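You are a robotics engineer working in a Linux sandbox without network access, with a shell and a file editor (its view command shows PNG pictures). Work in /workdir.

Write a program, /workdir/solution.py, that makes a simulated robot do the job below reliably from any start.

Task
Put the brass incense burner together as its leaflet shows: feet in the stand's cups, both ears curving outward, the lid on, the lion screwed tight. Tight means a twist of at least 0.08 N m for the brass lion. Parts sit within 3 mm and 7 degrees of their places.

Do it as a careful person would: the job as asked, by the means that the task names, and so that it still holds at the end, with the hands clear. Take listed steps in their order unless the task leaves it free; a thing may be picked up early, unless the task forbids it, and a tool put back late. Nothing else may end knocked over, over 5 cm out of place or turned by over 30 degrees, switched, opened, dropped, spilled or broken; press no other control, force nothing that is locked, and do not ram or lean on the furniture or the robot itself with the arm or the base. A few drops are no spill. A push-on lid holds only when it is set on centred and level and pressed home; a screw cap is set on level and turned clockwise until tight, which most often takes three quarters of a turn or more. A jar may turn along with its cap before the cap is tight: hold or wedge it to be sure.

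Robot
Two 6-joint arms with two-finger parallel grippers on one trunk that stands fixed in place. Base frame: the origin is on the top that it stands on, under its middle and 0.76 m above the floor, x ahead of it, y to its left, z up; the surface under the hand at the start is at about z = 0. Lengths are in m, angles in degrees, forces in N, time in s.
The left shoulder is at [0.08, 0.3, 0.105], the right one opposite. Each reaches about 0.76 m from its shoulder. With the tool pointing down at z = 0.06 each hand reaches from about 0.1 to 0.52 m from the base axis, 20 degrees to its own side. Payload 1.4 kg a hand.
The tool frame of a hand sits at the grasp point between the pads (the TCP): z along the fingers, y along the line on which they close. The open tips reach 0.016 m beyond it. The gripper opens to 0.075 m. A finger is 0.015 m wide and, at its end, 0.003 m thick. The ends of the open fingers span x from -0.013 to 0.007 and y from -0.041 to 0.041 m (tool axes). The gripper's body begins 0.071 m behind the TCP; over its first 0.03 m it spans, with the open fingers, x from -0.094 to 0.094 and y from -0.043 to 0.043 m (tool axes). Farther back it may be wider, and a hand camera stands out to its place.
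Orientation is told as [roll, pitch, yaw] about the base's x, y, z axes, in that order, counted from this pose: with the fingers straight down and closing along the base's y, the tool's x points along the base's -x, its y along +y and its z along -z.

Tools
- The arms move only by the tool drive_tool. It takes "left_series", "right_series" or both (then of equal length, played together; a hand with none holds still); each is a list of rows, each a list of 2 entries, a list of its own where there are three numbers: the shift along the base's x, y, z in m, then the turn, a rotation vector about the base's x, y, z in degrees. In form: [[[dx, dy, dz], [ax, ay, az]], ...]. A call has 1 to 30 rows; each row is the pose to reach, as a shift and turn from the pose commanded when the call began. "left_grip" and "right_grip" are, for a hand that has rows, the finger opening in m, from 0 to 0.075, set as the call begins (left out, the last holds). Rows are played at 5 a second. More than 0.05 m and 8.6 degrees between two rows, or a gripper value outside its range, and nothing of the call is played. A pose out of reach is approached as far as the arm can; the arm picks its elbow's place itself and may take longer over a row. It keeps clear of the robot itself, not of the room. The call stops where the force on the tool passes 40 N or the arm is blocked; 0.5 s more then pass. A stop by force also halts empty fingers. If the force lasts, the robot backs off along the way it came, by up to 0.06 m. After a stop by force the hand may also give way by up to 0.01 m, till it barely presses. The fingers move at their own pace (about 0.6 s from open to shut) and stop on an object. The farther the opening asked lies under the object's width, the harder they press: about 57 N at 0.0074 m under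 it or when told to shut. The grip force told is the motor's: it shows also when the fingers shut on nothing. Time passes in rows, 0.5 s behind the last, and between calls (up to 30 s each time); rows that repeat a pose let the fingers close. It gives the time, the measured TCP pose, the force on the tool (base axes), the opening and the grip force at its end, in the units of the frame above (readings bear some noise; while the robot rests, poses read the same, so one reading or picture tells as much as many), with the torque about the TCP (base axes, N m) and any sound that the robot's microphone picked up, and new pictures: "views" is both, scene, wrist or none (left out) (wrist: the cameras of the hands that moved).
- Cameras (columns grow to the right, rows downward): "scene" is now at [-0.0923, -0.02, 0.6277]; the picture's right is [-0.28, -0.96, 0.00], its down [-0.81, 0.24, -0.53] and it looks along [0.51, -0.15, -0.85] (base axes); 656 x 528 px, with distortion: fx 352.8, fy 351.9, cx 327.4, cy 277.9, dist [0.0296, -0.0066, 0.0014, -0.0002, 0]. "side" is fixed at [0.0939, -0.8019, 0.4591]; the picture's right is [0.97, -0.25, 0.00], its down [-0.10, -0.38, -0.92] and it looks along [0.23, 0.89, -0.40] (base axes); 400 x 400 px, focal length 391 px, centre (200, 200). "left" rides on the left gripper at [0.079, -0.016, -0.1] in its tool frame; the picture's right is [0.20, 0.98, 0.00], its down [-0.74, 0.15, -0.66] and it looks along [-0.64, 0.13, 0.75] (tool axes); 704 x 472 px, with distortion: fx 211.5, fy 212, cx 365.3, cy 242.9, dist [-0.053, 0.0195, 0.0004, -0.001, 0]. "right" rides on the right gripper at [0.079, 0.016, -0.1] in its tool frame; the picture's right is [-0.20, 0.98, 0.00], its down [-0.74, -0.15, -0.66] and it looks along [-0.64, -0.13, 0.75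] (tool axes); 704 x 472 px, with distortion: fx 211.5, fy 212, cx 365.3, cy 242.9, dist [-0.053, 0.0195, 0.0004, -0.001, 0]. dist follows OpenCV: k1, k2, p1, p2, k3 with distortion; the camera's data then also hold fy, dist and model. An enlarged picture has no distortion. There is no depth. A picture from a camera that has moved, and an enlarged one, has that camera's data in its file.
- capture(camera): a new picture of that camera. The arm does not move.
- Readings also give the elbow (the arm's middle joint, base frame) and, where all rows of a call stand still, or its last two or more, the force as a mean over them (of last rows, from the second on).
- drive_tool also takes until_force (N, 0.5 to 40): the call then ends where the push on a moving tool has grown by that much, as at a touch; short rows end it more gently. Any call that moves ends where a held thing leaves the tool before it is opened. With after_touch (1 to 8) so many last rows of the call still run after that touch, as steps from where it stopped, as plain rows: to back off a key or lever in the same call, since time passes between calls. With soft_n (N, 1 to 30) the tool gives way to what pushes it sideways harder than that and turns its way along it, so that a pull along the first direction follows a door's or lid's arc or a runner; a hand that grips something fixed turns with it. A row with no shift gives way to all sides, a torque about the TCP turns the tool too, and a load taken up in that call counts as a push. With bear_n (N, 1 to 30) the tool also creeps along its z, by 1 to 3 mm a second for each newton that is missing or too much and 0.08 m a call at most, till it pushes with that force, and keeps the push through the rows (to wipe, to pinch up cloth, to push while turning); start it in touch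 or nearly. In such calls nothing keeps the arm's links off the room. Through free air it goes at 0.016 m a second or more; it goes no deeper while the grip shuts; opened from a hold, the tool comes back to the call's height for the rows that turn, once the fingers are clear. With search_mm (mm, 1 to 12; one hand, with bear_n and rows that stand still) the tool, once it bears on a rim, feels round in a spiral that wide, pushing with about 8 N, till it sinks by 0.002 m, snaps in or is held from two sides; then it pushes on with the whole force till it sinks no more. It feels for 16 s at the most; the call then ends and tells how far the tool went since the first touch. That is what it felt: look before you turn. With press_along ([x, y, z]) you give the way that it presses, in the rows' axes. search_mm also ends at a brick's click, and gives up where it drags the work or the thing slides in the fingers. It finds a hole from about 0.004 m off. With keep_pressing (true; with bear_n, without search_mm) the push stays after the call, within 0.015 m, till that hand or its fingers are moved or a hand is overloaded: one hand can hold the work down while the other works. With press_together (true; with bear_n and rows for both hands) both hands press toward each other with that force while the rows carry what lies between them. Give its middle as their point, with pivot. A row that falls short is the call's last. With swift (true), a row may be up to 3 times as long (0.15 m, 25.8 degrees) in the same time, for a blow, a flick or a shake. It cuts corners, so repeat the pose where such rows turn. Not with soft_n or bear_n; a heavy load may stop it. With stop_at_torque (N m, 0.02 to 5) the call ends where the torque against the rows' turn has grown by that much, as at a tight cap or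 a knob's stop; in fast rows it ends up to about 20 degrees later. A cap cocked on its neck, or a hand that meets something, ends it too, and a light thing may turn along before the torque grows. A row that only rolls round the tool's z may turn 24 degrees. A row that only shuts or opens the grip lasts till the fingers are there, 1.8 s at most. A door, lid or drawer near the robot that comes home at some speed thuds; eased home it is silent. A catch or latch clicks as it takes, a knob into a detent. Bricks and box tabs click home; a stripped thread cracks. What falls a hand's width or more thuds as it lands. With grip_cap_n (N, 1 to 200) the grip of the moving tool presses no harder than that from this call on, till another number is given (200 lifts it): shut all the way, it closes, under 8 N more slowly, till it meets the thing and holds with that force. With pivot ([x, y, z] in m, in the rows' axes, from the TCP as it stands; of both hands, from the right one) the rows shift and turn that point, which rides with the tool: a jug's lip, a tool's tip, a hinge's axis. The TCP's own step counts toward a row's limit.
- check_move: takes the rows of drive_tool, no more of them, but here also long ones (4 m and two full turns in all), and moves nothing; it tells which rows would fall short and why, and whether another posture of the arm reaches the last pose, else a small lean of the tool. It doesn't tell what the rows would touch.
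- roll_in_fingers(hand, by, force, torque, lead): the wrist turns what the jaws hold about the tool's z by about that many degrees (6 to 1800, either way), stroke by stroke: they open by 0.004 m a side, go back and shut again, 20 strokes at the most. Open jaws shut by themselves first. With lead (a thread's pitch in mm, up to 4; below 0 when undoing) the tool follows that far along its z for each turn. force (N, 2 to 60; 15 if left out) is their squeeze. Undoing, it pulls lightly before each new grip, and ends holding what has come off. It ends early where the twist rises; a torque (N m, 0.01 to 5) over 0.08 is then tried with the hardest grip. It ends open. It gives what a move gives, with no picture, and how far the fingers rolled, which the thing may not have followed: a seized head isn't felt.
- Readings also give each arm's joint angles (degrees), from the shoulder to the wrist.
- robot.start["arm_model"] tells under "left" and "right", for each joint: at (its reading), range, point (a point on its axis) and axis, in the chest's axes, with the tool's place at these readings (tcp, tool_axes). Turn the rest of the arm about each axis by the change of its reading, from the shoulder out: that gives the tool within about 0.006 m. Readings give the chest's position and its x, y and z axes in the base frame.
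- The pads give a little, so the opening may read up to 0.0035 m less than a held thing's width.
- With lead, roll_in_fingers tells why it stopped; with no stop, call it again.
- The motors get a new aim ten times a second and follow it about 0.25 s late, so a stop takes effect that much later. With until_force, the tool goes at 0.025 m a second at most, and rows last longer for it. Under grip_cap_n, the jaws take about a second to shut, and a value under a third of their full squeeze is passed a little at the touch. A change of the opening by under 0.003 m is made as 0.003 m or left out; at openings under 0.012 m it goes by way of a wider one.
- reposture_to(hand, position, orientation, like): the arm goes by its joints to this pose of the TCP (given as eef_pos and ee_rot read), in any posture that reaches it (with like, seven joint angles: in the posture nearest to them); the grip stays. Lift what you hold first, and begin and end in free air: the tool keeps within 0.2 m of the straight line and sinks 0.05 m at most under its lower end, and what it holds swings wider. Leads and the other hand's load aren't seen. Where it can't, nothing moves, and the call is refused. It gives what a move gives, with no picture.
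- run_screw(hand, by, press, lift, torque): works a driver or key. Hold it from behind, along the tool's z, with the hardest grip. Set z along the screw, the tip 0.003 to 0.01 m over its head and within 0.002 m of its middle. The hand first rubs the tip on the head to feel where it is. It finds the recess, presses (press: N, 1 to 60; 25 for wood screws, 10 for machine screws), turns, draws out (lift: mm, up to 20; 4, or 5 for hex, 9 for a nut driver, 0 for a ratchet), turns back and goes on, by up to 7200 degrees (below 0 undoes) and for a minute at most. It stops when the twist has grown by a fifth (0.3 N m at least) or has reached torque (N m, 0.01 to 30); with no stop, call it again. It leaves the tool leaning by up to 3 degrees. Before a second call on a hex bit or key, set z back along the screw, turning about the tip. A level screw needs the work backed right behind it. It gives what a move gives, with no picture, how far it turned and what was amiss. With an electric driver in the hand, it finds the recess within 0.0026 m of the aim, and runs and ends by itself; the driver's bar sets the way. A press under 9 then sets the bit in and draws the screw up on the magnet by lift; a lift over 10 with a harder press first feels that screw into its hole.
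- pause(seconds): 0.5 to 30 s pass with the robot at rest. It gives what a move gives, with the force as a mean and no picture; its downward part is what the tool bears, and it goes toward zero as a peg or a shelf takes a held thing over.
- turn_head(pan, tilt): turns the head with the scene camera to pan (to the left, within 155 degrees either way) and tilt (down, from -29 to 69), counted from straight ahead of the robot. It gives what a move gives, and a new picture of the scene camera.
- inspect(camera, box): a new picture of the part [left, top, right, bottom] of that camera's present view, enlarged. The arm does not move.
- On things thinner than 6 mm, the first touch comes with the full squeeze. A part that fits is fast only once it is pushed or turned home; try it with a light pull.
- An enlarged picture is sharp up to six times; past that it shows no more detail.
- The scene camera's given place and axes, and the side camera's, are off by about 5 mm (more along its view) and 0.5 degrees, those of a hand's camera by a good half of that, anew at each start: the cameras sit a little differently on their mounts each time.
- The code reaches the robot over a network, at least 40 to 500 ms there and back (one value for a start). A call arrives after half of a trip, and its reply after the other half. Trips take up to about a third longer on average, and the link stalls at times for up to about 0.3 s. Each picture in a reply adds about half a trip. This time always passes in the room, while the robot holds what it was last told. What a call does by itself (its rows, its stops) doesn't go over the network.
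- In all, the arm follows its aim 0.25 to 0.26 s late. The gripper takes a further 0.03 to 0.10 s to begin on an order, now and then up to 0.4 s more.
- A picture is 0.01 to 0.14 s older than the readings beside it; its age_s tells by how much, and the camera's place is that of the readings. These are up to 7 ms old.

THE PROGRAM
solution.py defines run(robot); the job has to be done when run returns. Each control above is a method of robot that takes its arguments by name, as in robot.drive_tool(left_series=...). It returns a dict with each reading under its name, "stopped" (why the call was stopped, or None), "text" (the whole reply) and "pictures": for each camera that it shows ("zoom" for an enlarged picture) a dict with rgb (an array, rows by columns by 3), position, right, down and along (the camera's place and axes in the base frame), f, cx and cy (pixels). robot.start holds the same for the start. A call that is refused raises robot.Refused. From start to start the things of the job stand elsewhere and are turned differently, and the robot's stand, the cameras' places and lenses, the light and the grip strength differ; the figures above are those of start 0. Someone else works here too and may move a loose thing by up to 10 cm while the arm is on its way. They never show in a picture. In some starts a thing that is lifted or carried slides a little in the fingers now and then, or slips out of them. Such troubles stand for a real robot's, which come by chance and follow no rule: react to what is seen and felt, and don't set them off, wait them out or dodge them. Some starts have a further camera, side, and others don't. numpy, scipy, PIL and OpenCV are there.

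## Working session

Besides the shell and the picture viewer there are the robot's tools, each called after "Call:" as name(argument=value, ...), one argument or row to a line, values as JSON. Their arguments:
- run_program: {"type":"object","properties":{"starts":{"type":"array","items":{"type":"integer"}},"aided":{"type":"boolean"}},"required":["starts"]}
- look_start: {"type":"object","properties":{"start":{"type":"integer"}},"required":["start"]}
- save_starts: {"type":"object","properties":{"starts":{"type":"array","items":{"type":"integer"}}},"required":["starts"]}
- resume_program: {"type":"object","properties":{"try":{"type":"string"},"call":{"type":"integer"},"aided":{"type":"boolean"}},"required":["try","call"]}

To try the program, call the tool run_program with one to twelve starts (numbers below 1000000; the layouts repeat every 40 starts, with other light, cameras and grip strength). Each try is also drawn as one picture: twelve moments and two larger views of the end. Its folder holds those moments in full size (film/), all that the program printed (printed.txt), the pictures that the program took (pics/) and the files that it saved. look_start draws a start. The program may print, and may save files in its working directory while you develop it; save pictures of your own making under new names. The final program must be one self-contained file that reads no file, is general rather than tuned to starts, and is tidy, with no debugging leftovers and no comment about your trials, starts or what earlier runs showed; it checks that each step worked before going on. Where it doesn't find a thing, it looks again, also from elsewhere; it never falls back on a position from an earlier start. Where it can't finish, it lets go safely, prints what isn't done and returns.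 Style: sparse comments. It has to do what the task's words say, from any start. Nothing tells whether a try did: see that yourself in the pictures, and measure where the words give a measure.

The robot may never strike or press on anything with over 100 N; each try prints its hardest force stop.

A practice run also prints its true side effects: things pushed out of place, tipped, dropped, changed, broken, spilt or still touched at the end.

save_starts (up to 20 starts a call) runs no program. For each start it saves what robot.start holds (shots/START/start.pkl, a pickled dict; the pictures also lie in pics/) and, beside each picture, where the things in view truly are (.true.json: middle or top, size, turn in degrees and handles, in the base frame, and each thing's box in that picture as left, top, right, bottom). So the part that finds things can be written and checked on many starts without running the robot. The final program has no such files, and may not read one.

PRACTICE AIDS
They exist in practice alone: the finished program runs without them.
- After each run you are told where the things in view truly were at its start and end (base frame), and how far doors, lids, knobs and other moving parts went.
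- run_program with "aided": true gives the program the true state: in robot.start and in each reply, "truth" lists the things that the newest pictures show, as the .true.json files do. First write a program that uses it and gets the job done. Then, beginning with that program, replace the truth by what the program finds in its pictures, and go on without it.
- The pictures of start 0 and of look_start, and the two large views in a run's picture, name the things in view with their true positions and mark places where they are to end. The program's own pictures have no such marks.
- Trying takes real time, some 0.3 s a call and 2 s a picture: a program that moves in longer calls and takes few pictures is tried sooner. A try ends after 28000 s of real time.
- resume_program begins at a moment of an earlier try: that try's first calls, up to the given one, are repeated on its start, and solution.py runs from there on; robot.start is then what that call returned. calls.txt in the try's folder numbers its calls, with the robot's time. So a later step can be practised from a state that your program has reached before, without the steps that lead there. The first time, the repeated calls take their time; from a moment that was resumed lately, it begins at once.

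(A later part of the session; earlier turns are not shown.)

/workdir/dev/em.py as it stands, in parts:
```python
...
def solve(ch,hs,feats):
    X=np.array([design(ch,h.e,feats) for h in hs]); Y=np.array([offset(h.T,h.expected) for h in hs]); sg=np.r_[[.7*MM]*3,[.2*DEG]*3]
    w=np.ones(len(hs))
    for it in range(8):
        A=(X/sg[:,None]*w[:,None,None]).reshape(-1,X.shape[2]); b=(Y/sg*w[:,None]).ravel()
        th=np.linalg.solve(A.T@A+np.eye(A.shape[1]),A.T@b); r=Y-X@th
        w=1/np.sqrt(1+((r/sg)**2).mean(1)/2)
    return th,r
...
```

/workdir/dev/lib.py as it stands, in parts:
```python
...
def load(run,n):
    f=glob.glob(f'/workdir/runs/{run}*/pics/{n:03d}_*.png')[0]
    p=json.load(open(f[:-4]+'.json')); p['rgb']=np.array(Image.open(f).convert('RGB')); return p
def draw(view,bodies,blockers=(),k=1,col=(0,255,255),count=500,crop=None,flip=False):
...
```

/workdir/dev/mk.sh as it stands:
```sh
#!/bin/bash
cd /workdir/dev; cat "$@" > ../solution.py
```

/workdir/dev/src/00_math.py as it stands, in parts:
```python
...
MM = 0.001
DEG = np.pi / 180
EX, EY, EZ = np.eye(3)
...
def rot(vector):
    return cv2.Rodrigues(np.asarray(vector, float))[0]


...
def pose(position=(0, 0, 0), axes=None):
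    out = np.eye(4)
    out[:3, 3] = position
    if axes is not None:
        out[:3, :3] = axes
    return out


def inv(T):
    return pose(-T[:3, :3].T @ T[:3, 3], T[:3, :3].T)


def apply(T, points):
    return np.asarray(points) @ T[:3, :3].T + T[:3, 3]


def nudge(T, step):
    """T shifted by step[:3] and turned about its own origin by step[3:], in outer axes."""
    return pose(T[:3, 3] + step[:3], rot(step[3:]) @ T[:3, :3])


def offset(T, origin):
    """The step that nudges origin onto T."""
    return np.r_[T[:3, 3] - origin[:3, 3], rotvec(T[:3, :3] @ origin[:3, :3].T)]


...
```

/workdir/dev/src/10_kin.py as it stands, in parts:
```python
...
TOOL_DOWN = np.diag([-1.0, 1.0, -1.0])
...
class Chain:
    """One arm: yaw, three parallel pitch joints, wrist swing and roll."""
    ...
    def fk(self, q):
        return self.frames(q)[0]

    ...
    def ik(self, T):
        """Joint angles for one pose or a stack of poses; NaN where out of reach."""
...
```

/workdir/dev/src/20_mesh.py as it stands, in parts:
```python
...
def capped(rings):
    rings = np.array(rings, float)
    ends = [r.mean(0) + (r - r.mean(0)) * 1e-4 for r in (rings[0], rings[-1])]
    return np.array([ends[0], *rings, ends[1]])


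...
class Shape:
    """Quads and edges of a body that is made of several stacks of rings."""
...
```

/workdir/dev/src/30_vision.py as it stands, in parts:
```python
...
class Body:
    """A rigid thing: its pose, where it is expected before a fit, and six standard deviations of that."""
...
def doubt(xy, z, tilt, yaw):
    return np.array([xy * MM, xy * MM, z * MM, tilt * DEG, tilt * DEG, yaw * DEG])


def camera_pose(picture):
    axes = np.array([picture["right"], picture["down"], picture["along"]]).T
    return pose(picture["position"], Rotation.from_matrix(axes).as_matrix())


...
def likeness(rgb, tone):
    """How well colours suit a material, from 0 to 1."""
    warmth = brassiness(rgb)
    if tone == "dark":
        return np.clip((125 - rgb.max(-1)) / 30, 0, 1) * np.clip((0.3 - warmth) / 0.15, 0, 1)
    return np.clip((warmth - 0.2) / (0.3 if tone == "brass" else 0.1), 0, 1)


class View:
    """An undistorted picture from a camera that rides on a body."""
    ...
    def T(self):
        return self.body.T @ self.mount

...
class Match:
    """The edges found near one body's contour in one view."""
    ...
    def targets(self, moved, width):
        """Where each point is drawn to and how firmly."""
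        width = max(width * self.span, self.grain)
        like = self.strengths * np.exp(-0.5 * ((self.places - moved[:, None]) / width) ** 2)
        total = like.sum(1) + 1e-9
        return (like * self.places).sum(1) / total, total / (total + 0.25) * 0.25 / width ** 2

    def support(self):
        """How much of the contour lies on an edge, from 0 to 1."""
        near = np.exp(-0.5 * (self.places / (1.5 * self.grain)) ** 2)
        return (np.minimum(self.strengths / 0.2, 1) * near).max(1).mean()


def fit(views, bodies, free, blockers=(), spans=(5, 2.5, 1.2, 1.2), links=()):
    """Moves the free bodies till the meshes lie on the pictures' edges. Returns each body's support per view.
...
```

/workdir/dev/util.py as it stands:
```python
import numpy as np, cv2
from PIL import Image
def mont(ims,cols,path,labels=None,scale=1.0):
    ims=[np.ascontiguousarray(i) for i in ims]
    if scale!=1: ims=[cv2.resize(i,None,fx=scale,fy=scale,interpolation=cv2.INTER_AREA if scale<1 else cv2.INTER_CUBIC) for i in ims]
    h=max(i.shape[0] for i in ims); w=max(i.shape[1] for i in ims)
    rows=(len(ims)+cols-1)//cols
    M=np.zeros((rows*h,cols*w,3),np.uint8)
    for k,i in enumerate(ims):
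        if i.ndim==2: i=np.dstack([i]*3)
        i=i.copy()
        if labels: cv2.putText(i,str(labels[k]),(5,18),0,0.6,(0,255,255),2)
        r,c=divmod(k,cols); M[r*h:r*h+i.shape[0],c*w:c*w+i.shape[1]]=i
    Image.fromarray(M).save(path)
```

View /workdir/dev/m0.png

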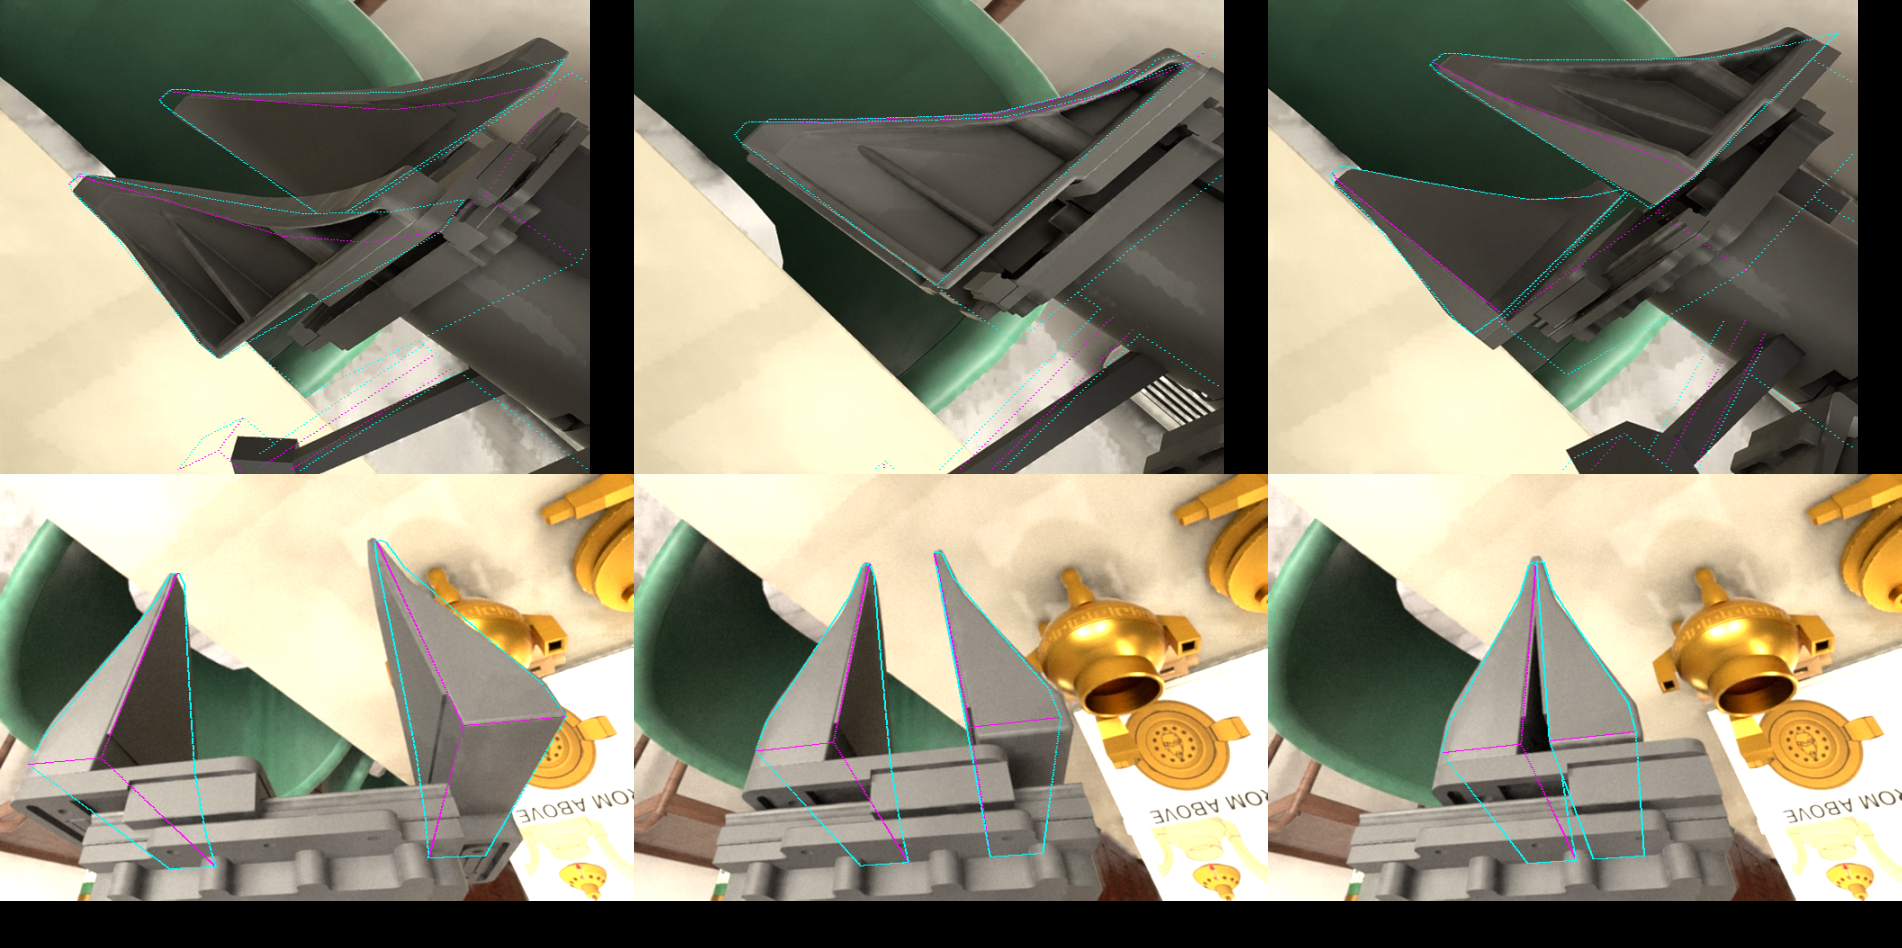

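```bash
cd /workdir/dev; cat pm.py | head -70; python3 - <<'E'
from lib import *
L=pickle.load(open('../runs/007_start12/log.pkl','rb'))
e=[e for e in L if e['tag']=='w'][0]
im=np.clip(e['pic']['rgb'].astype(float)*1.6,0,255).astype(np.uint8)
e2=[e for e in L if e['tag']=='w'][2]
im2=np.clip(e2['pic']['rgb'].astype(float)*1.6,0,255).astype(np.uint8)
mont([im[95:215,140:260],im[60:180,390:510],im2[70:190,240:360]],3,'m0.png',scale=5)
print(e['pic']['rgb'][200,500],e['pic']['rgb'][250,190],e['pic']['rgb'][100,300])
E
```

```text
from lib import *
# parametric models: name -> (builder, params)
def tri(R): return [R*np.array([np.cos(a),np.sin(a),0]) for a in np.radians([30,150,270])]
def b_stand(p):
    pr=np.reshape(p['prof'],(-1,2)); top=pr[-1,1]; R,ro,ri,zt=p['cup']
    return Shape([lathe([(0,0),(pr[0,0],0),*pr,(0,top)])]+[lathe([(0,top-.5),(ro,top-.01),(ro,zt),(ri,zt),(ri,top+.1),(0,top+.1)],c,sides=24) for c in tri(R)])
def b_bowl(p):
    pr=np.reshape(p['prof'],(-1,2)); ro,ri,zt,zn=p['neck']; leg=np.reshape(p['leg'],(-1,2))
    st=[lathe([(0,pr[0,1]),*pr,(ro,zn),(ro,zt),(ri,zt),(ri,60),(0,60)])]
    st+=[lathe([(0,0),(p['toe'][0],0),*leg,(0,leg[-1,1])],c,sides=16) for c in tri(p['toe'][1])]
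    x,hx,hy,z0,z1,mx,my,ix,iy,dz=p['sock']
    for s in (1,-1): st.append(capped([oblong(s*x,0,z0,hx,hy),oblong(s*x,0,z1,hx,hy),oblong(s*x,0,z1,mx,my),oblong(s*x,0,z1-dz,ix,iy),oblong(s*x,0,z0+3,ix,iy)]))
    return Shape(st)
def b_lid(p):
    pr=np.reshape(p['prof'],(-1,2)); rs,rs0=p['spig']; rk,zk,zd,rt,zt=p['knob']
    return Shape([lathe([(0,0),(rs0,0),(rs,pr[0,1]),*pr,(rk,zd),(rk,zk),(0,zk)]),lathe([(0,zk-.5),(rt,zk),(rt,zt-1),(rt-.7,zt),(0,zt)],sides=16)])
def b_ear(p):
    L,c,tx,ty,cx,cy,sx,sy=p['ten']
    r=[oblong(0,0,-L,cx,cy),oblong(0,0,-L+c,tx,ty),oblong(0,0,0,tx,ty),oblong(0,0,0,sx,sy)]
    for xi,zi,xo,zo,w in np.reshape(p['sec'],(-1,5)): r.append([[xi,-w,zi],[xi,w,zi],[xo,w,zo],[xo,-w,zo]])
    s=Shape([capped(r)],crease=8); return s
def b_lion(p):
    r,h=p['base']; st=[lathe([(0,0),(r,0),(r,h),(0,h)],sides=32)]
    for k in ('body','head','snout'):
        y,z,a,b,c,l=p[k]; st.append(egg([0,y,z],[a,b,c],l,24 if k!='snout' else 16))
    x,y0,y1,z1,rl=p['leg']
    st+=[rod([s*x,y0,h-.5],[s*x,y1,z1],rl) for s in (1,-1)]
    t=np.reshape(p['tail'],(-1,3))
    st+=[rod([0,*t[i,:2]],[0,*t[i+1,:2]],t[i,2],t[i+1,2]) for i in (0,1)]
    y,z,R,rb,lean,a0,da=p['mane']
    st+=[egg([R*np.sin(a*DEG),y+lean*np.cos(a*DEG),z+R*np.cos(a*DEG)],[rb]*3,0,12) for a in a0+da*np.arange(-4,5)]
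    return Shape(st,crease=45)
def b_block(p):
    hx,hy,h,x,y,sx,sy,zt=p['b']
    return Shape([box(0,0,0,h,hx,hy)]+[box(s*x,y,h-.1,zt,sx,sy) for s in (1,-1)])
B=dict(stand=b_stand,bowl=b_bowl,lid=b_lid,ear=b_ear,lion=b_lion,block=b_block)
P0=dict(
 stand=dict(prof=[64,5,56,9,48,12,50,16,61,19,62,22.5,60.5,24],cup=[39.5,12.3,8.3,34]),
 bowl=dict(prof=[14,30,28,33,39,41,46,50,48,58,47.5,67,43,77,36,84],neck=[29.5,26.8,104,88],leg=[6.3,2.5,7,7,5,15,6.5,24,9,34,5,45],toe=[4,39.5],sock=[56,8.5,10.5,52,78,6.5,8.5,4.5,6.5,3]),
 lid=dict(prof=[34,7,34,10,31,16,25,23,17,27.5],spig=[25,24.5],knob=[10.5,43,29,2.7,50]),
 ear=dict(ten=[20,3,4,6,2.5,4.5,5.5,8],sec=[5.5,17,-5.5,17,9.5, 7.5,33,-4,35,11.5, 13,46,2,50,13.5, 22,55,12,62,15, 33,56,24,63,15]),
 lion=dict(base=[12.4,11],body=[3.4,21,9.5,14.3,9.6,11],head=[-5.8,36.8,10,10.8,9.2,0],snout=[-16.6,32,6,4,3.7,0],leg=[5,-9.7,-9.3,25,3],tail=[14.6,25.8,2.7,19.2,31.4,3.5,14.8,39.6,2.2],mane=[0,37,10,2.6,1.5,0,30]),
 block=dict(b=[70,35,12,35,0,15,14,28]))
import os
P=pickle.load(open('/workdir/dev/P.pkl','rb')) if os.path.exists('/workdir/dev/P.pkl') else {}
for n in P0:
    P.setdefault(n,{})
    for k in P0[n]: P[n].setdefault(k,np.array(P0[n][k],float))
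S={n:B[n](P[n]) for n in B}
def flat(x,y,yaw): return pose([x,y,0],rot(EZ*yaw*DEG))
[99 94 88] [41 36 31] [169 154 129]
```

View /workdir/dev/m0.png

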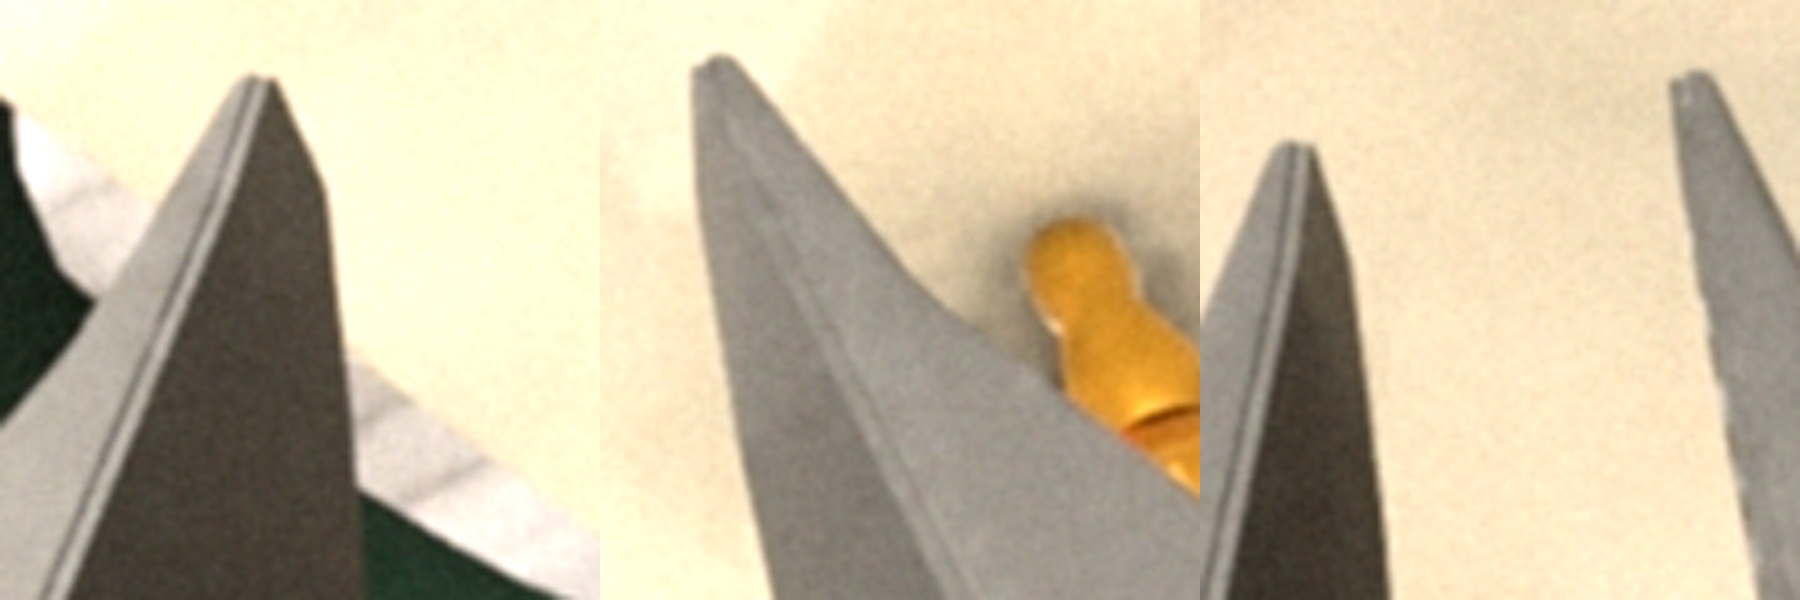

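```bash
cd /workdir/dev; sed -i 's/np.clip((125 - rgb.max(-1)) \/ 30, 0, 1)/np.clip((190 - rgb.max(-1)) \/ 90, 0, 1)/' src/30_vision.py
cat > fg.py <<'E'
from lib import *
ZS=[-58.5,-51,-38,-22,-4,16]
def stacks(p,gap):
    xn,z1,yi0,yi1=p[:4]; xf=p[4:10]; yo=p[10:16]; zs=[*ZS[:4],p[16],z1]; out=[]
    for s in(-1,1):
        rings=[]
        for z,a,o in zip(zs,xf,yo):
            lo,hi=sorted([s*(gap/2+yi0+(16-z)/74.5*yi1),s*(gap/2+o)])
            rings.append([[xn,lo,z],[xn,hi,z],[a,hi,z],[a,lo,z]])
        out.append(capped(rings))
    return out
p=np.array([3.5,16,-.5,3.3, -80,-66,-50,-35,-19.5,-4, 23,23,18.3,13,6,2.2, -4.]); p0=p.copy()
sd=np.r_[1,1,1,1,[4]*6,[2]*6,2]
PALM=Shape([box(-44,0,-86,-60,49,50)],tone='dark')
L=pickle.load(open('../runs/007_start12/log.pkl','rb'))
es=[e for e in L if e['tag'] in('a225','a270','a315','w')]
vs=[View(e['pic'],Body(camera_pose(e['pic']))) for e in es]
bs=[Body(e['read'],None,doubt(10,10,3,3)) for e in es]
for e,b in zip(es,bs):
    if e['tag']!='w': b.T=nudge(b.T,np.array([-3,15,6,0,0,-1])*U)
for span in(5,4,3,2,1.5,1,1,.7,.7):
    A=np.diag(1/sd**2); g=(p0-p)/sd**2; sup=[]
    for e,v,b in zip(es,vs,bs):
        b.shape=Shape(stacks(p,e['gap']/MM),crease=50,tone='dark'); palm=Body(b.T,PALM)
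        if e['tag']!='w': fit([v],[b],[b],[palm],spans=(span*1.5,span))
        m=Match(v,b,[b,palm],span); idx,sh=m.source; J=[]
        for k in range(len(p)):
            q=p.copy(); q[k]+=.05; E=Shape(stacks(q,e['gap']/MM)).edges
            P=apply(b.T,E[idx,0]*(1-sh)+E[idx,1]*sh); J.append(((P-m.points)*m.pull).sum(1)/.05)
        J=np.array(J).T; goal,w=m.targets(np.zeros(len(J)),.4); w=w*(1 if e['tag']=='w' else .3)
        A+=(J.T*w)@J; g+=J.T@(w*goal); sup.append(m.support())
    p=p+np.linalg.solve(A,g); print(np.array(sup))
print(p[:4],p[4:10],p[10:16],p[16])
ims=[]
for e,v,b in zip(es,vs,bs):
    b.shape=Shape(stacks(p,e['gap']/MM),crease=50,tone='dark'); v.rgb=np.clip(v.rgb*1.6,0,255).astype(np.uint8); ims.append(draw(v,[b],[Body(b.T,PALM)],count=400))
mont(ims[:4]+ims[5:],3,'m0.png',scale=.9)
E
python3 fg.py
```

```text
[0.39 0.31 0.42 0.26 0.21 0.29 0.2 ]
[0.46 0.49 0.57 0.25 0.27 0.34 0.22]
[0.47 0.41 0.6  0.28 0.36 0.39 0.25]
[0.51 0.61 0.6  0.31 0.38 0.38 0.25]
[0.51 0.61 0.62 0.33 0.41 0.38 0.27]
[0.52 0.6  0.62 0.34 0.43 0.39 0.28]
[0.53 0.62 0.64 0.34 0.43 0.39 0.3 ]
[0.54 0.64 0.65 0.36 0.45 0.39 0.3 ]
[0.55 0.66 0.65 0.37 0.45 0.39 0.3 ]
[ 4.8  14.2  -1.61  4.16] [-80.64 -67.31 -51.4  -36.75 -21.61  -4.29] [23.54 22.37 17.69 10.46  4.93  1.94] -4.731918523406494
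```

View /workdir/dev/m0.png

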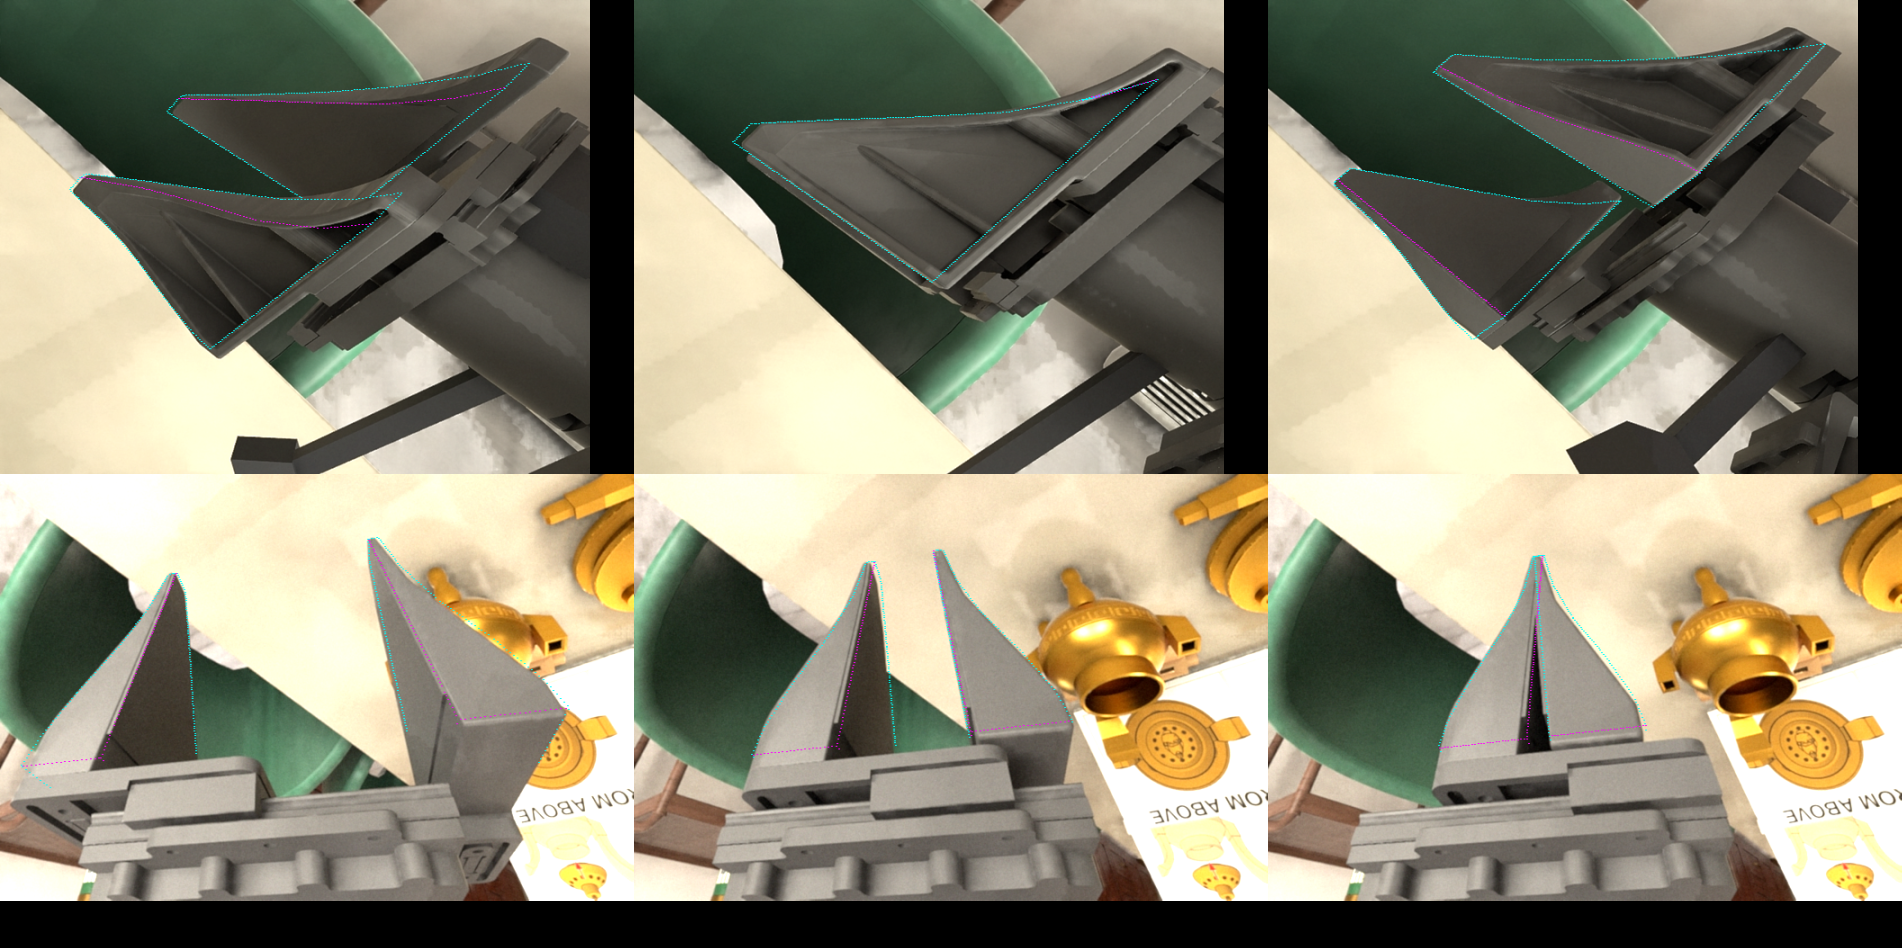

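```bash
cd /workdir/dev; python3 - <<'E'
s=open('fg.py').read()
s=s.replace("lo,hi=sorted([s*(gap/2+yi0+(16-z)/74.5*yi1),s*(gap/2+o)])","lo,hi=sorted([p[17]+s*(gap/2+yi0+(16-z)/74.5*yi1),p[17]+s*(gap/2+o)])")
s=s.replace("2.2, -4.])","2.2, -4.,-.6])").replace("[2]*6,2]","[2]*6,2,2]").replace("sd=np.r_[1,1,1,1,","sd=np.r_[1,.3,.5,1,").replace("p[10:16],p[16])","p[10:16],p[16:])")
s=s.replace("for span in(5,4,3,2,1.5,1,1,.7,.7):","for span in(3,3,2,2,1.5,1,1,1,.7,.7,.7):")
s+='''
p[17]=0; sh=Shape(stacks(p,75),crease=50,tone='dark'); out=[]
for n in range(30):
    st=pickle.load(open(f'../shots/{n}/start.pkl','rb'))
    for h in('left','right'):
        R=pose(st[h+'_eef_pos'],Rotation.from_euler('xyz',st[h+'_ee_rot'],degrees=True).as_matrix()@TOOL_DOWN)
        cam=Body(inv(R)@camera_pose(st['pictures'][h]),None,doubt(3,3,.05,.05)); v=View(st['pictures'][h],cam); b=Body(np.eye(4),sh)
        r=fit([v],[b],[cam],[Body(np.eye(4),PALM)],spans=(6,4,2,1)); out.append([*(offset(cam.T,cam.expected)/U)[:3],*r.values()])
out=np.array(out); print(np.median(out[::2],0),np.median(out[1::2],0),out.std(0)); print(out[:12])
'''
open('fg.py','w').write(s)
E
python3 fg.py
```

```text
[0.36 0.47 0.51 0.35 0.37 0.45 0.38]
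[0.44 0.58 0.58 0.47 0.45 0.54 0.42]
[0.45 0.62 0.6  0.47 0.48 0.56 0.43]
[0.45 0.67 0.61 0.49 0.5  0.56 0.42]
[0.47 0.66 0.61 0.49 0.52 0.57 0.42]
[0.48 0.65 0.62 0.49 0.54 0.58 0.41]
[0.52 0.73 0.64 0.5  0.56 0.6  0.4 ]
[0.55 0.73 0.64 0.51 0.56 0.61 0.4 ]
[0.55 0.71 0.64 0.51 0.57 0.61 0.4 ]
[0.56 0.71 0.64 0.51 0.58 0.62 0.39]
[0.56 0.71 0.65 0.52 0.59 0.62 0.39]
[ 3.83 15.72 -1.08  3.81] [-81.53 -65.78 -52.57 -38.49 -24.44  -4.7 ] [24.36 23.29 18.57 11.46  5.72  2.27] [-6.05 -0.66]
[-2.14 -0.53  1.13  0.63] [-2.97 -0.83  3.26  0.65] [2.88 2.   2.63 0.03]
[[-0.85 -0.53 -1.68  0.72]
 [-4.32 -1.65  5.86  0.69]
 [-5.5   1.85  3.13  0.63]
 [-1.2  -2.89  1.37  0.64]
 [-1.87 -1.03 -2.52  0.71]
 [-2.52  0.12  4.69  0.68]
 [-1.66 -1.46  4.26  0.66]
 [-6.51 -0.79  5.56  0.64]
 [-3.45 -2.15 -2.35  0.64]
 [ 2.21 -0.99  1.26  0.67]
 [-0.63  2.05  1.53  0.57]
 [-4.93 -3.19  4.36  0.66]]
```

```bash
cd /workdir/dev; cat >> src/25_parts.py <<'E'


def fingers_shape(gap):
    """Both fingers in the hand's frame, gap millimetres apart."""
    sections = [(-60, -79, 2.7, 24.4), (-52.5, -63.3, 2.3, 23.3), (-39.5, -50, 1.7, 18.6), (-23.5, -36, 0.9, 11.5),
                (-7.5, -22, 0, 5.7), (14.2, -2.2, -1, 2.3)]
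    rings = np.array([[[6.3, gap / 2 + inner, z], [6.3, gap / 2 + outer, z], [far, gap / 2 + outer, z],
                       [far, gap / 2 + inner, z]] for z, far, inner, outer in sections])
    return Shape([capped(rings), capped(rings[:, ::-1] * [1, -1, 1])], crease=50, tone="dark")


PALM = Shape([box(-43, 0, -87, -61, 50, 50), rod([-44, 0, -200], [-44, 0, -87], 32)], tone="dark")
E
cat > src/40_arm.py <<'E'


# ---------------------------------------------------------------- moving an arm

DEAD_BAND = np.array([0.2, 0.8, 0.9, 1.4, 1.5, 1.4]) * DEG
STIFFNESS = np.array([80, 80, 80, 10, 10, 10.0])
OPEN = 0.075


class Trouble(Exception):
    """A step did not work out and may be tried again."""


def between(a, b, n):
    return [a + (b - a) * k / n for k in range(1, n + 1)]


class Drive:
    """The motors of one arm. Each joint rests within a dead band of its aim, so aims lead the wanted angles."""

    def __init__(self, robot, side):
        self.robot, self.side = robot, side
        self.chain = Chain(robot.start["arm_model"][side], np.array(robot.start["chest position"]))
        self.sag, self.band = np.zeros(6), DEAD_BAND.copy()
        self.take(robot.start)
        self.resync()

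    def take(self, reply):
        self.reply, self.gap = reply, reply[self.side + "_finger_gap"]
        turn = Rotation.from_euler("xyz", reply[self.side + "_ee_rot"], degrees=True).as_matrix()
        self.read = pose(reply[self.side + "_eef_pos"], turn @ TOOL_DOWN)
        self.q = self.chain.ik(self.read)

    def resync(self):
        """Makes the present pose the commanded one."""
        self.aim = self.q
        self.take(self.robot.reposture_to(hand=self.side, position=self.reply[self.side + "_eef_pos"],
                                          orientation=self.reply[self.side + "_ee_rot"]))

    def play(self, aims, grip=None, **options):
        steps = []
        for before, aim in zip([self.aim, *aims], aims):
            d = offset(self.chain.fk(aim), self.chain.fk(before))
            size = max(np.linalg.norm(d[:3]) / 0.035, np.linalg.norm(d[3:]) / (7 * DEG),
                       np.abs(aim - before).max() / (7 * DEG))
            steps += between(before, aim, int(size) + 1)
        if grip is not None:
            options[self.side + "_grip"] = float(np.clip(grip, 0, OPEN))
        for k in range(0, len(steps), 30):
            start, chunk = self.chain.fk(self.aim), steps[k:k + 30]
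            rows = [[d[:3].tolist(), (d[3:] / DEG).tolist()] for d in (offset(self.chain.fk(q), start) for q in chunk)]
            self.take(self.robot.drive_tool(**{self.side + "_series": rows}, **options))
            self.aim = chunk[-1]
            if self.reply["stopped"]:
                self.resync()
                raise Trouble(f"the {self.side} arm was stopped: {self.reply['stopped']}")

    def follow(self, path, learn=True, **options):
        lean, aims = np.clip((self.aim - self.q - self.sag) / self.band, -1, 1), []
        for before, q in zip([self.q, *path], path):
            lean = np.clip(lean + (q - before) / (0.03 * DEG), -1, 1)
            aims.append(q + self.sag + self.band * lean)
        self.play(aims, **options)
        if learn:
            short = np.where(np.abs(lean) == 1, np.clip(path[-1] - self.q, -2 * DEG, 2 * DEG), 0)
            self.sag += 0.5 * short
            self.band = np.clip(self.band + 0.25 * short * lean, 0.5 * DEAD_BAND, 2 * DEAD_BAND)
E
cat > exp/e4.py <<'E'
import pickle
LOG=[]
def tool_pose(p,heading,tilt,roll=0):
    return pose(p,rot(EZ*heading)@rot(-EY*tilt)@rot(EZ*roll)@TOOL_DOWN)
def rec(A,tag,goal=None):
    LOG.append(dict(tag=tag,q=A.q,aim=A.aim,goal=goal,sag=A.sag.copy(),band=A.band.copy(),F=A.reply[A.side+'_ft_force'],M=A.reply[A.side+'_torque'],side=A.side,t=A.reply['t']))
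def run(robot):
    arms=[Drive(robot,h) for h in('left','right')]
    for A in arms:
        b=A.chain.base; hd=np.sign(b[1])*50*DEG
        A.follow([A.chain.ik(tool_pose([b[0]+.25,b[1],.28],0,45*DEG)),A.chain.ik(tool_pose([b[0]+0.2*np.cos(hd),b[1]+0.2*np.sin(hd),0.25],hd,35*DEG))])
    A=arms[1]; rs=np.random.RandomState(1); b=A.chain.base
    print(A.reply['text'])
    for hd,r,z,tl,ro in((10,.25,.25,45,0),(45,.36,.22,30,20),(30,.25,.16,5,-60)):
        T=tool_pose([b[0]+r*np.cos(hd*DEG),b[1]+r*np.sin(hd*DEG),z],hd*DEG,tl*DEG,ro*DEG)
        A.follow([A.chain.ik(T)]); rec(A,'big',A.chain.ik(T))
        for k in range(10):
            G=nudge(T,rs.randn(6)*np.r_[[3*MM]*3,[1*DEG]*3]); g=A.chain.ik(G); es=[]
            for it in range(4):
                d=g-A.q; d[np.abs(d)<np.array([.06,.06,.06,.1,.1,.2])*DEG]=0
                if not d.any(): break
                goal=A.q+d
                A.follow(between(A.q,goal,3 if it==0 else 2)); rec(A,'f%d'%it,goal)
                es.append(np.linalg.norm(offset(A.read,G)[:3])/MM)
            print(np.round(es,2))
        for k in range(6):
            G=nudge(T,rs.randn(6)*np.r_[[3*MM]*3,[1*DEG]*3]); g=A.chain.ik(G)
            A.play([g+A.sag+A.band*a*(-1)**i for i,a in enumerate(np.linspace(1.6,.8,10)) for _ in range(1+k%2)]+[g+A.sag]); rec(A,'d',g)
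            print('dither',np.round((A.q-g)/DEG,2),np.round(np.linalg.norm(offset(A.read,G)[:3])/MM,2))
    pickle.dump(LOG,open('log.pkl','wb'))
E
./mk.sh src/00_math.py src/10_kin.py src/40_arm.py exp/e4.py
```

```text
(no output)
```

Call:
run_program(
  starts=[3,8],
  aided=true,
)

```text
start 3: the program ran to its end; ended at 247 s after 145 calls; force stops 0; side effects: none; picture: runs/008_start3/film.png
truly, at the start (base frame, m): burner stand middle [0.345, -0.006, 0.017], turned -36.0 degrees; burner bowl middle [0.414, -0.193, 0.052], turned -58.0 degrees; burner lid middle [0.234, 0.071, 0.025], turned 38.0 degrees; burner ear middle [0.487, -0.08, 0.053], turned 52.0 degrees; burner ear middle [0.542, -0.123, 0.053], turned 52.0 degrees; brass lion middle [0.155, -0.051, 0.01], turned 165.0 degrees; wooden ear block middle [0.506, -0.113, 0.014], turned -38.0 degrees; burner leaflet middle [0.527, 0.111, 0.133], turned -46.0 degrees; sweets box leaflet middle [0.637, 0.326, 0.133], turned 135.0 degrees; lotus seed dish middle [0.612, 0.562, 0.023], turned 145.0 degrees; dining chair middle [0.526, -0.313, -0.342], turned -132.0 degrees
truly, at the end (base frame, m): burner stand middle [0.345, -0.006, 0.017], turned -36.0 degrees; burner bowl middle [0.414, -0.193, 0.052], turned -58.0 degrees; burner lid middle [0.234, 0.071, 0.025], turned 38.0 degrees; burner ear middle [0.487, -0.08, 0.053], turned 52.0 degrees; burner ear middle [0.542, -0.123, 0.053], turned 52.0 degrees; brass lion middle [0.155, -0.051, 0.01], turned 165.0 degrees; wooden ear block middle [0.506, -0.113, 0.014], turned -38.0 degrees; burner leaflet middle [0.527, 0.111, 0.133], turned -46.0 degrees; fish sauce bottle middle [-0.12, -0.163, 0.134], turned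 155.0 degrees; fish sauce bottle cap middle [-0.12, -0.163, 0.264], turned 155.0 degrees
t: 9.6
left_eef_pos: [0.1819, 0.4523, 0.2488]
left_ee_rot: [1.0, -34.5, 51.7]
left_ft_force: [1.4, -0.5, 2.3]
left_torque: [0.05, -0.01, 0.03]
left_finger_gap: 0.0749
left_grasp_force: 0.0
left_joint angles: [-50.0, -30.7, 0.0, 100.9, 75.3, 91.9, 1.4]
left_elbow: [-0.0139, 0.2121, 0.3321]
right_eef_pos: [0.1829, -0.4531, 0.2487]
right_ee_rot: [-2.1, -34.6, -48.6]
right_ft_force: [1.3, -0.9, 1.7]
right_torque: [-0.02, -0.04, -0.03]
right_finger_gap: 0.0749
right_grasp_force: 0.1
right_joint angles: [-49.9, -30.7, 0.0, 101.0, 75.0, 91.3, -1.1]
right_elbow: [-0.0139, -0.2121, 0.3321]
right joints allow a turn about the tool's z of: [130.0, -130.0]
chest position: [0.0, -0.0, 0.1049]
chest axes: [[1.0, 0.0, 0.0], [0.0, 1.0, 0.0], [0.0, 0.0, 1.0]]
head pan, tilt: [-10.6, 59.3]
[1.96 1.02 1.6  0.6 ]
[2.28 1.53 2.77 0.54]
[2.72 0.26 0.31 0.38]
[1.61 1.4  1.62 1.81]
[2.02 1.3  1.43 1.64]
[1.41 0.32 1.41 0.35]
[1.68 1.69 0.96 1.35]
[1.27 1.81 0.81 0.52]
[1.27 1.1  1.06 0.71]
[0.82 1.61 1.6  1.39]
dither [-0.34 -0.07  0.21 -0.07 -0.21 -0.22] 1.36
dither [-0.06 -0.13 -0.22  0.29 -0.45 -0.2 ] 1.77
dither [ 0.27  0.19 -0.44  0.35 -0.09  0.1 ] 1.9
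dither [ 0.47 -0.24  0.3  -0.08  0.18  0.32] 2.07
dither [ 0.54  0.1  -0.19  0.23  0.22  0.26] 1.94
dither [ 0.27  0.02 -0.01  0.05 -0.15 -0.07] 1.59
[3.95 1.63 0.84 2.42]
[2.3  2.   1.53 1.75]
[2.55 1.01 0.64 1.17]
[2.16 1.62 0.66 1.41]
[1.8  0.46 2.79 1.89]
[1.21 1.31 1.12 1.46]
[2.44 1.81 2.46 1.36]
[1.12 1.09 1.31 1.88]
[1.32 1.43 1.16 1.89]
[2.21 0.65 1.51 1.15]
dither [-0.24  0.04 -0.26  0.19 -0.13 -0.23] 1.62
dither [-0.   -0.13  0.47 -0.25 -0.05 -0.14] 1.54
dither [-0.07 -0.12 -0.07  0.15 -0.02 -0.12] 1.22
dither [-0.06 -0.12 -0.13  0.15 -0.09 -0.12] 1.31
dither [-0.24  0.1  -0.14  0.29 -0.09 -0.28] 1.56
dither [-0.24  0.16 -0.3   0.09 -0.31 -0.35] 1.28
[1.85 2.03 1.33 2.6 ]
[0.85 0.83 1.53 1.14]
[1.6  1.28 0.9  1.21]
[1.41 0.82 1.7  1.54]
[0.94 1.11 2.03 0.93]
[1.13 1.26 0.9  0.5 ]
[1.55 1.51 2.17 1.92]
[0.58 1.02 1.55 1.27]
[1.62 0.84 1.57 0.31]
[1.84 0.58 0.97 0.99]
dither [-0.21  0.12 -0.18 -0.11  0.06 -0.26] 1.7
dither [-0.19  0.05 -0.36  0.16  0.02 -0.39] 1.75
dither [-0.22  0.33 -0.37  0.09  0.09 -0.45] 1.84
dither [-0.06  0.04 -0.04 -0.03  0.09 -0.09] 0.65
dither [-0.1   0.02 -0.08  0.01  0.11 -0.21] 0.88
dither [-0.08 -0.03 -0.29  0.03  0.03 -0.32] 1.62

start 8: the program ran to its end; ended at 248 s after 143 calls; force stops 0; side effects: none; picture: runs/008_start8/film.png
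truly, at the start (base frame, m): burner stand middle [0.164, -0.101, 0.017], turned 164.0 degrees; burner bowl middle [0.392, -0.276, 0.052], turned -32.0 degrees; burner lid middle [0.252, 0.028, 0.025], turned -103.0 degrees; burner ear middle [0.463, -0.16, 0.053], turned 43.0 degrees; burner ear middle [0.342, -0.045, 0.012], turned 115.0 degrees; brass lion middle [0.245, -0.188, 0.023], turned -44.0 degrees; wooden ear block middle [0.476, -0.196, 0.014], turned -47.0 degrees; lotus seed dish middle [0.576, 0.527, 0.023], turned 145.0 degrees; burner leaflet middle [0.487, 0.077, 0.133], turned -45.0 degrees; sweets box leaflet middle [0.602, 0.291, 0.133], turned 135.0 degrees; dining chair middle [0.267, 0.568, -0.342], turned 45.0 degrees; dining chair middle [0.491, -0.348, -0.342], turned -132.0 degrees; sweets box lid middle [0.601, 0.707, 0.041], turned 135.0 degrees
truly, at the end (base frame, m): burner stand middle [0.164, -0.101, 0.017], turned 164.0 degrees; burner bowl middle [0.392, -0.276, 0.052], turned -32.0 degrees; burner lid middle [0.252, 0.028, 0.025], turned -103.0 degrees; burner ear middle [0.463, -0.16, 0.053], turned 43.0 degrees; burner ear middle [0.342, -0.045, 0.012], turned 115.0 degrees; brass lion middle [0.245, -0.188, 0.023], turned -44.0 degrees; wooden ear block middle [0.476, -0.196, 0.014], turned -47.0 degrees; burner leaflet middle [0.487, 0.077, 0.133], turned -45.0 degrees; fish sauce bottle middle [-0.156, -0.198, 0.134], turned 155.0 degrees; fish sauce bottle cap middle [-0.156, -0.198, 0.264], turned 155.0 degrees
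t: 9.9
left_eef_pos: [0.1848, 0.4533, 0.2505]
left_ee_rot: [0.7, -34.5, 51.1]
left_ft_force: [2.0, 0.1, 1.9]
left_torque: [0.03, -0.03, -0.02]
left_finger_gap: 0.075
left_grasp_force: 0.0
left_joint angles: [-49.9, -30.1, 0.0, 100.2, 75.4, 91.4, 1.0]
left_elbow: [-0.0119, 0.214, 0.334]
right_eef_pos: [0.1827, -0.455, 0.2482]
right_ee_rot: [-2.1, -34.8, -48.9]
right_ft_force: [1.0, 0.0, 2.8]
right_torque: [-0.04, -0.06, -0.04]
right_finger_gap: 0.075
right_grasp_force: 0.1
right_joint angles: [-50.3, -30.5, 0.0, 101.1, 74.7, 91.3, -1.2]
right_elbow: [-0.0131, -0.212, 0.3321]
right joints allow a turn about the tool's z of: [130.0, -130.0]
chest position: [-0.0, -0.0002, 0.1052]
chest axes: [[1.0, 0.0, 0.0], [0.0, 1.0, 0.0], [0.0, 0.0, 1.0]]
head pan, tilt: [-23.0, 52.1]
[4.72 3.76 1.53 1.17]
[1.69 2.61 1.34 2.  ]
[0.34 2.84 1.72 1.51]
[0.78 1.09 1.09 1.7 ]
[1.63 1.53 1.11 2.41]
[1.11 1.18 0.45 0.84]
[1.8  0.34 0.79 2.1 ]
[1.01 1.06 1.83 0.81]
[1.61 1.25 1.53 1.91]
[1.51 1.48 1.49 1.13]
dither [-0.2  -0.03 -0.19  0.18 -0.18 -0.19] 1.09
dither [-0.1  -0.16  0.2  -0.08  0.08  0.12] 0.86
dither [-0.16 -0.05 -0.08 -0.06  0.23  0.22] 1.48
dither [ 0.17 -0.17  0.15 -0.1   0.14  0.17] 0.56
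dither [-0.22 -0.1  -0.07  0.22  0.07  0.01] 1.48
dither [-0.73 -0.03 -0.06 -0.15 -0.5  -0.43] 2.32
[4.52 2.99 1.83 0.77]
[3.78 3.2  2.35 1.89]
[1.57 2.   0.76 0.56]
[0.17 1.33 1.3  1.04]
[1.02 1.18 2.51 1.46]
[1.12 2.5  1.24 0.2 ]
[3.76 1.39 1.44 1.5 ]
[2.83 0.47 0.99 0.74]
[1.75 0.51 1.15 0.76]
[2.69 0.57 1.31 1.68]
dither [-0.26  0.04  0.28 -0.38 -0.26 -0.06] 1.84
dither [-0.13  0.25 -0.18  0.04 -0.07  0.01] 1.16
dither [ 0.1   0.02 -0.04 -0.07  0.3   0.29] 0.43
dither [-0.24  0.16 -0.1  -0.04 -0.05  0.06] 1.51
dither [-0.44 -0.1   0.2  -0.1  -0.27 -0.23] 2.21
dither [-0.24 -0.05 -0.24 -0.11 -0.12 -0.13] 2.35
[0.46 1.21 1.62 1.57]
[1.17 1.48 0.93 0.66]
[2.08 0.19]
[1.32 0.79 2.28 1.53]
[1.25 0.89 1.27 1.41]
[1.51 1.29 1.24 0.59]
[1.25 0.69 1.17 1.07]
[1.22 1.3  0.15 0.97]
[2.17 0.49 0.89 1.52]
[1.92 1.63 1.24 1.3 ]
dither [-0.2  -0.01  0.04 -0.07  0.05 -0.15] 1.1
dither [-0.42 -0.05 -0.    0.11 -0.07 -0.3 ] 1.81
dither [-0.26  0.38 -0.18  0.07  0.17 -0.09] 2.03
dither [-0.27 -0.03 -0.3  -0.12 -0.02 -0.4 ] 2.45
dither [-0.21 -0.02 -0.33  0.1   0.23 -0.03] 2.25
dither [-0.28 -0.21 -0.01 -0.09 -0.09 -0.01] 1.39
```

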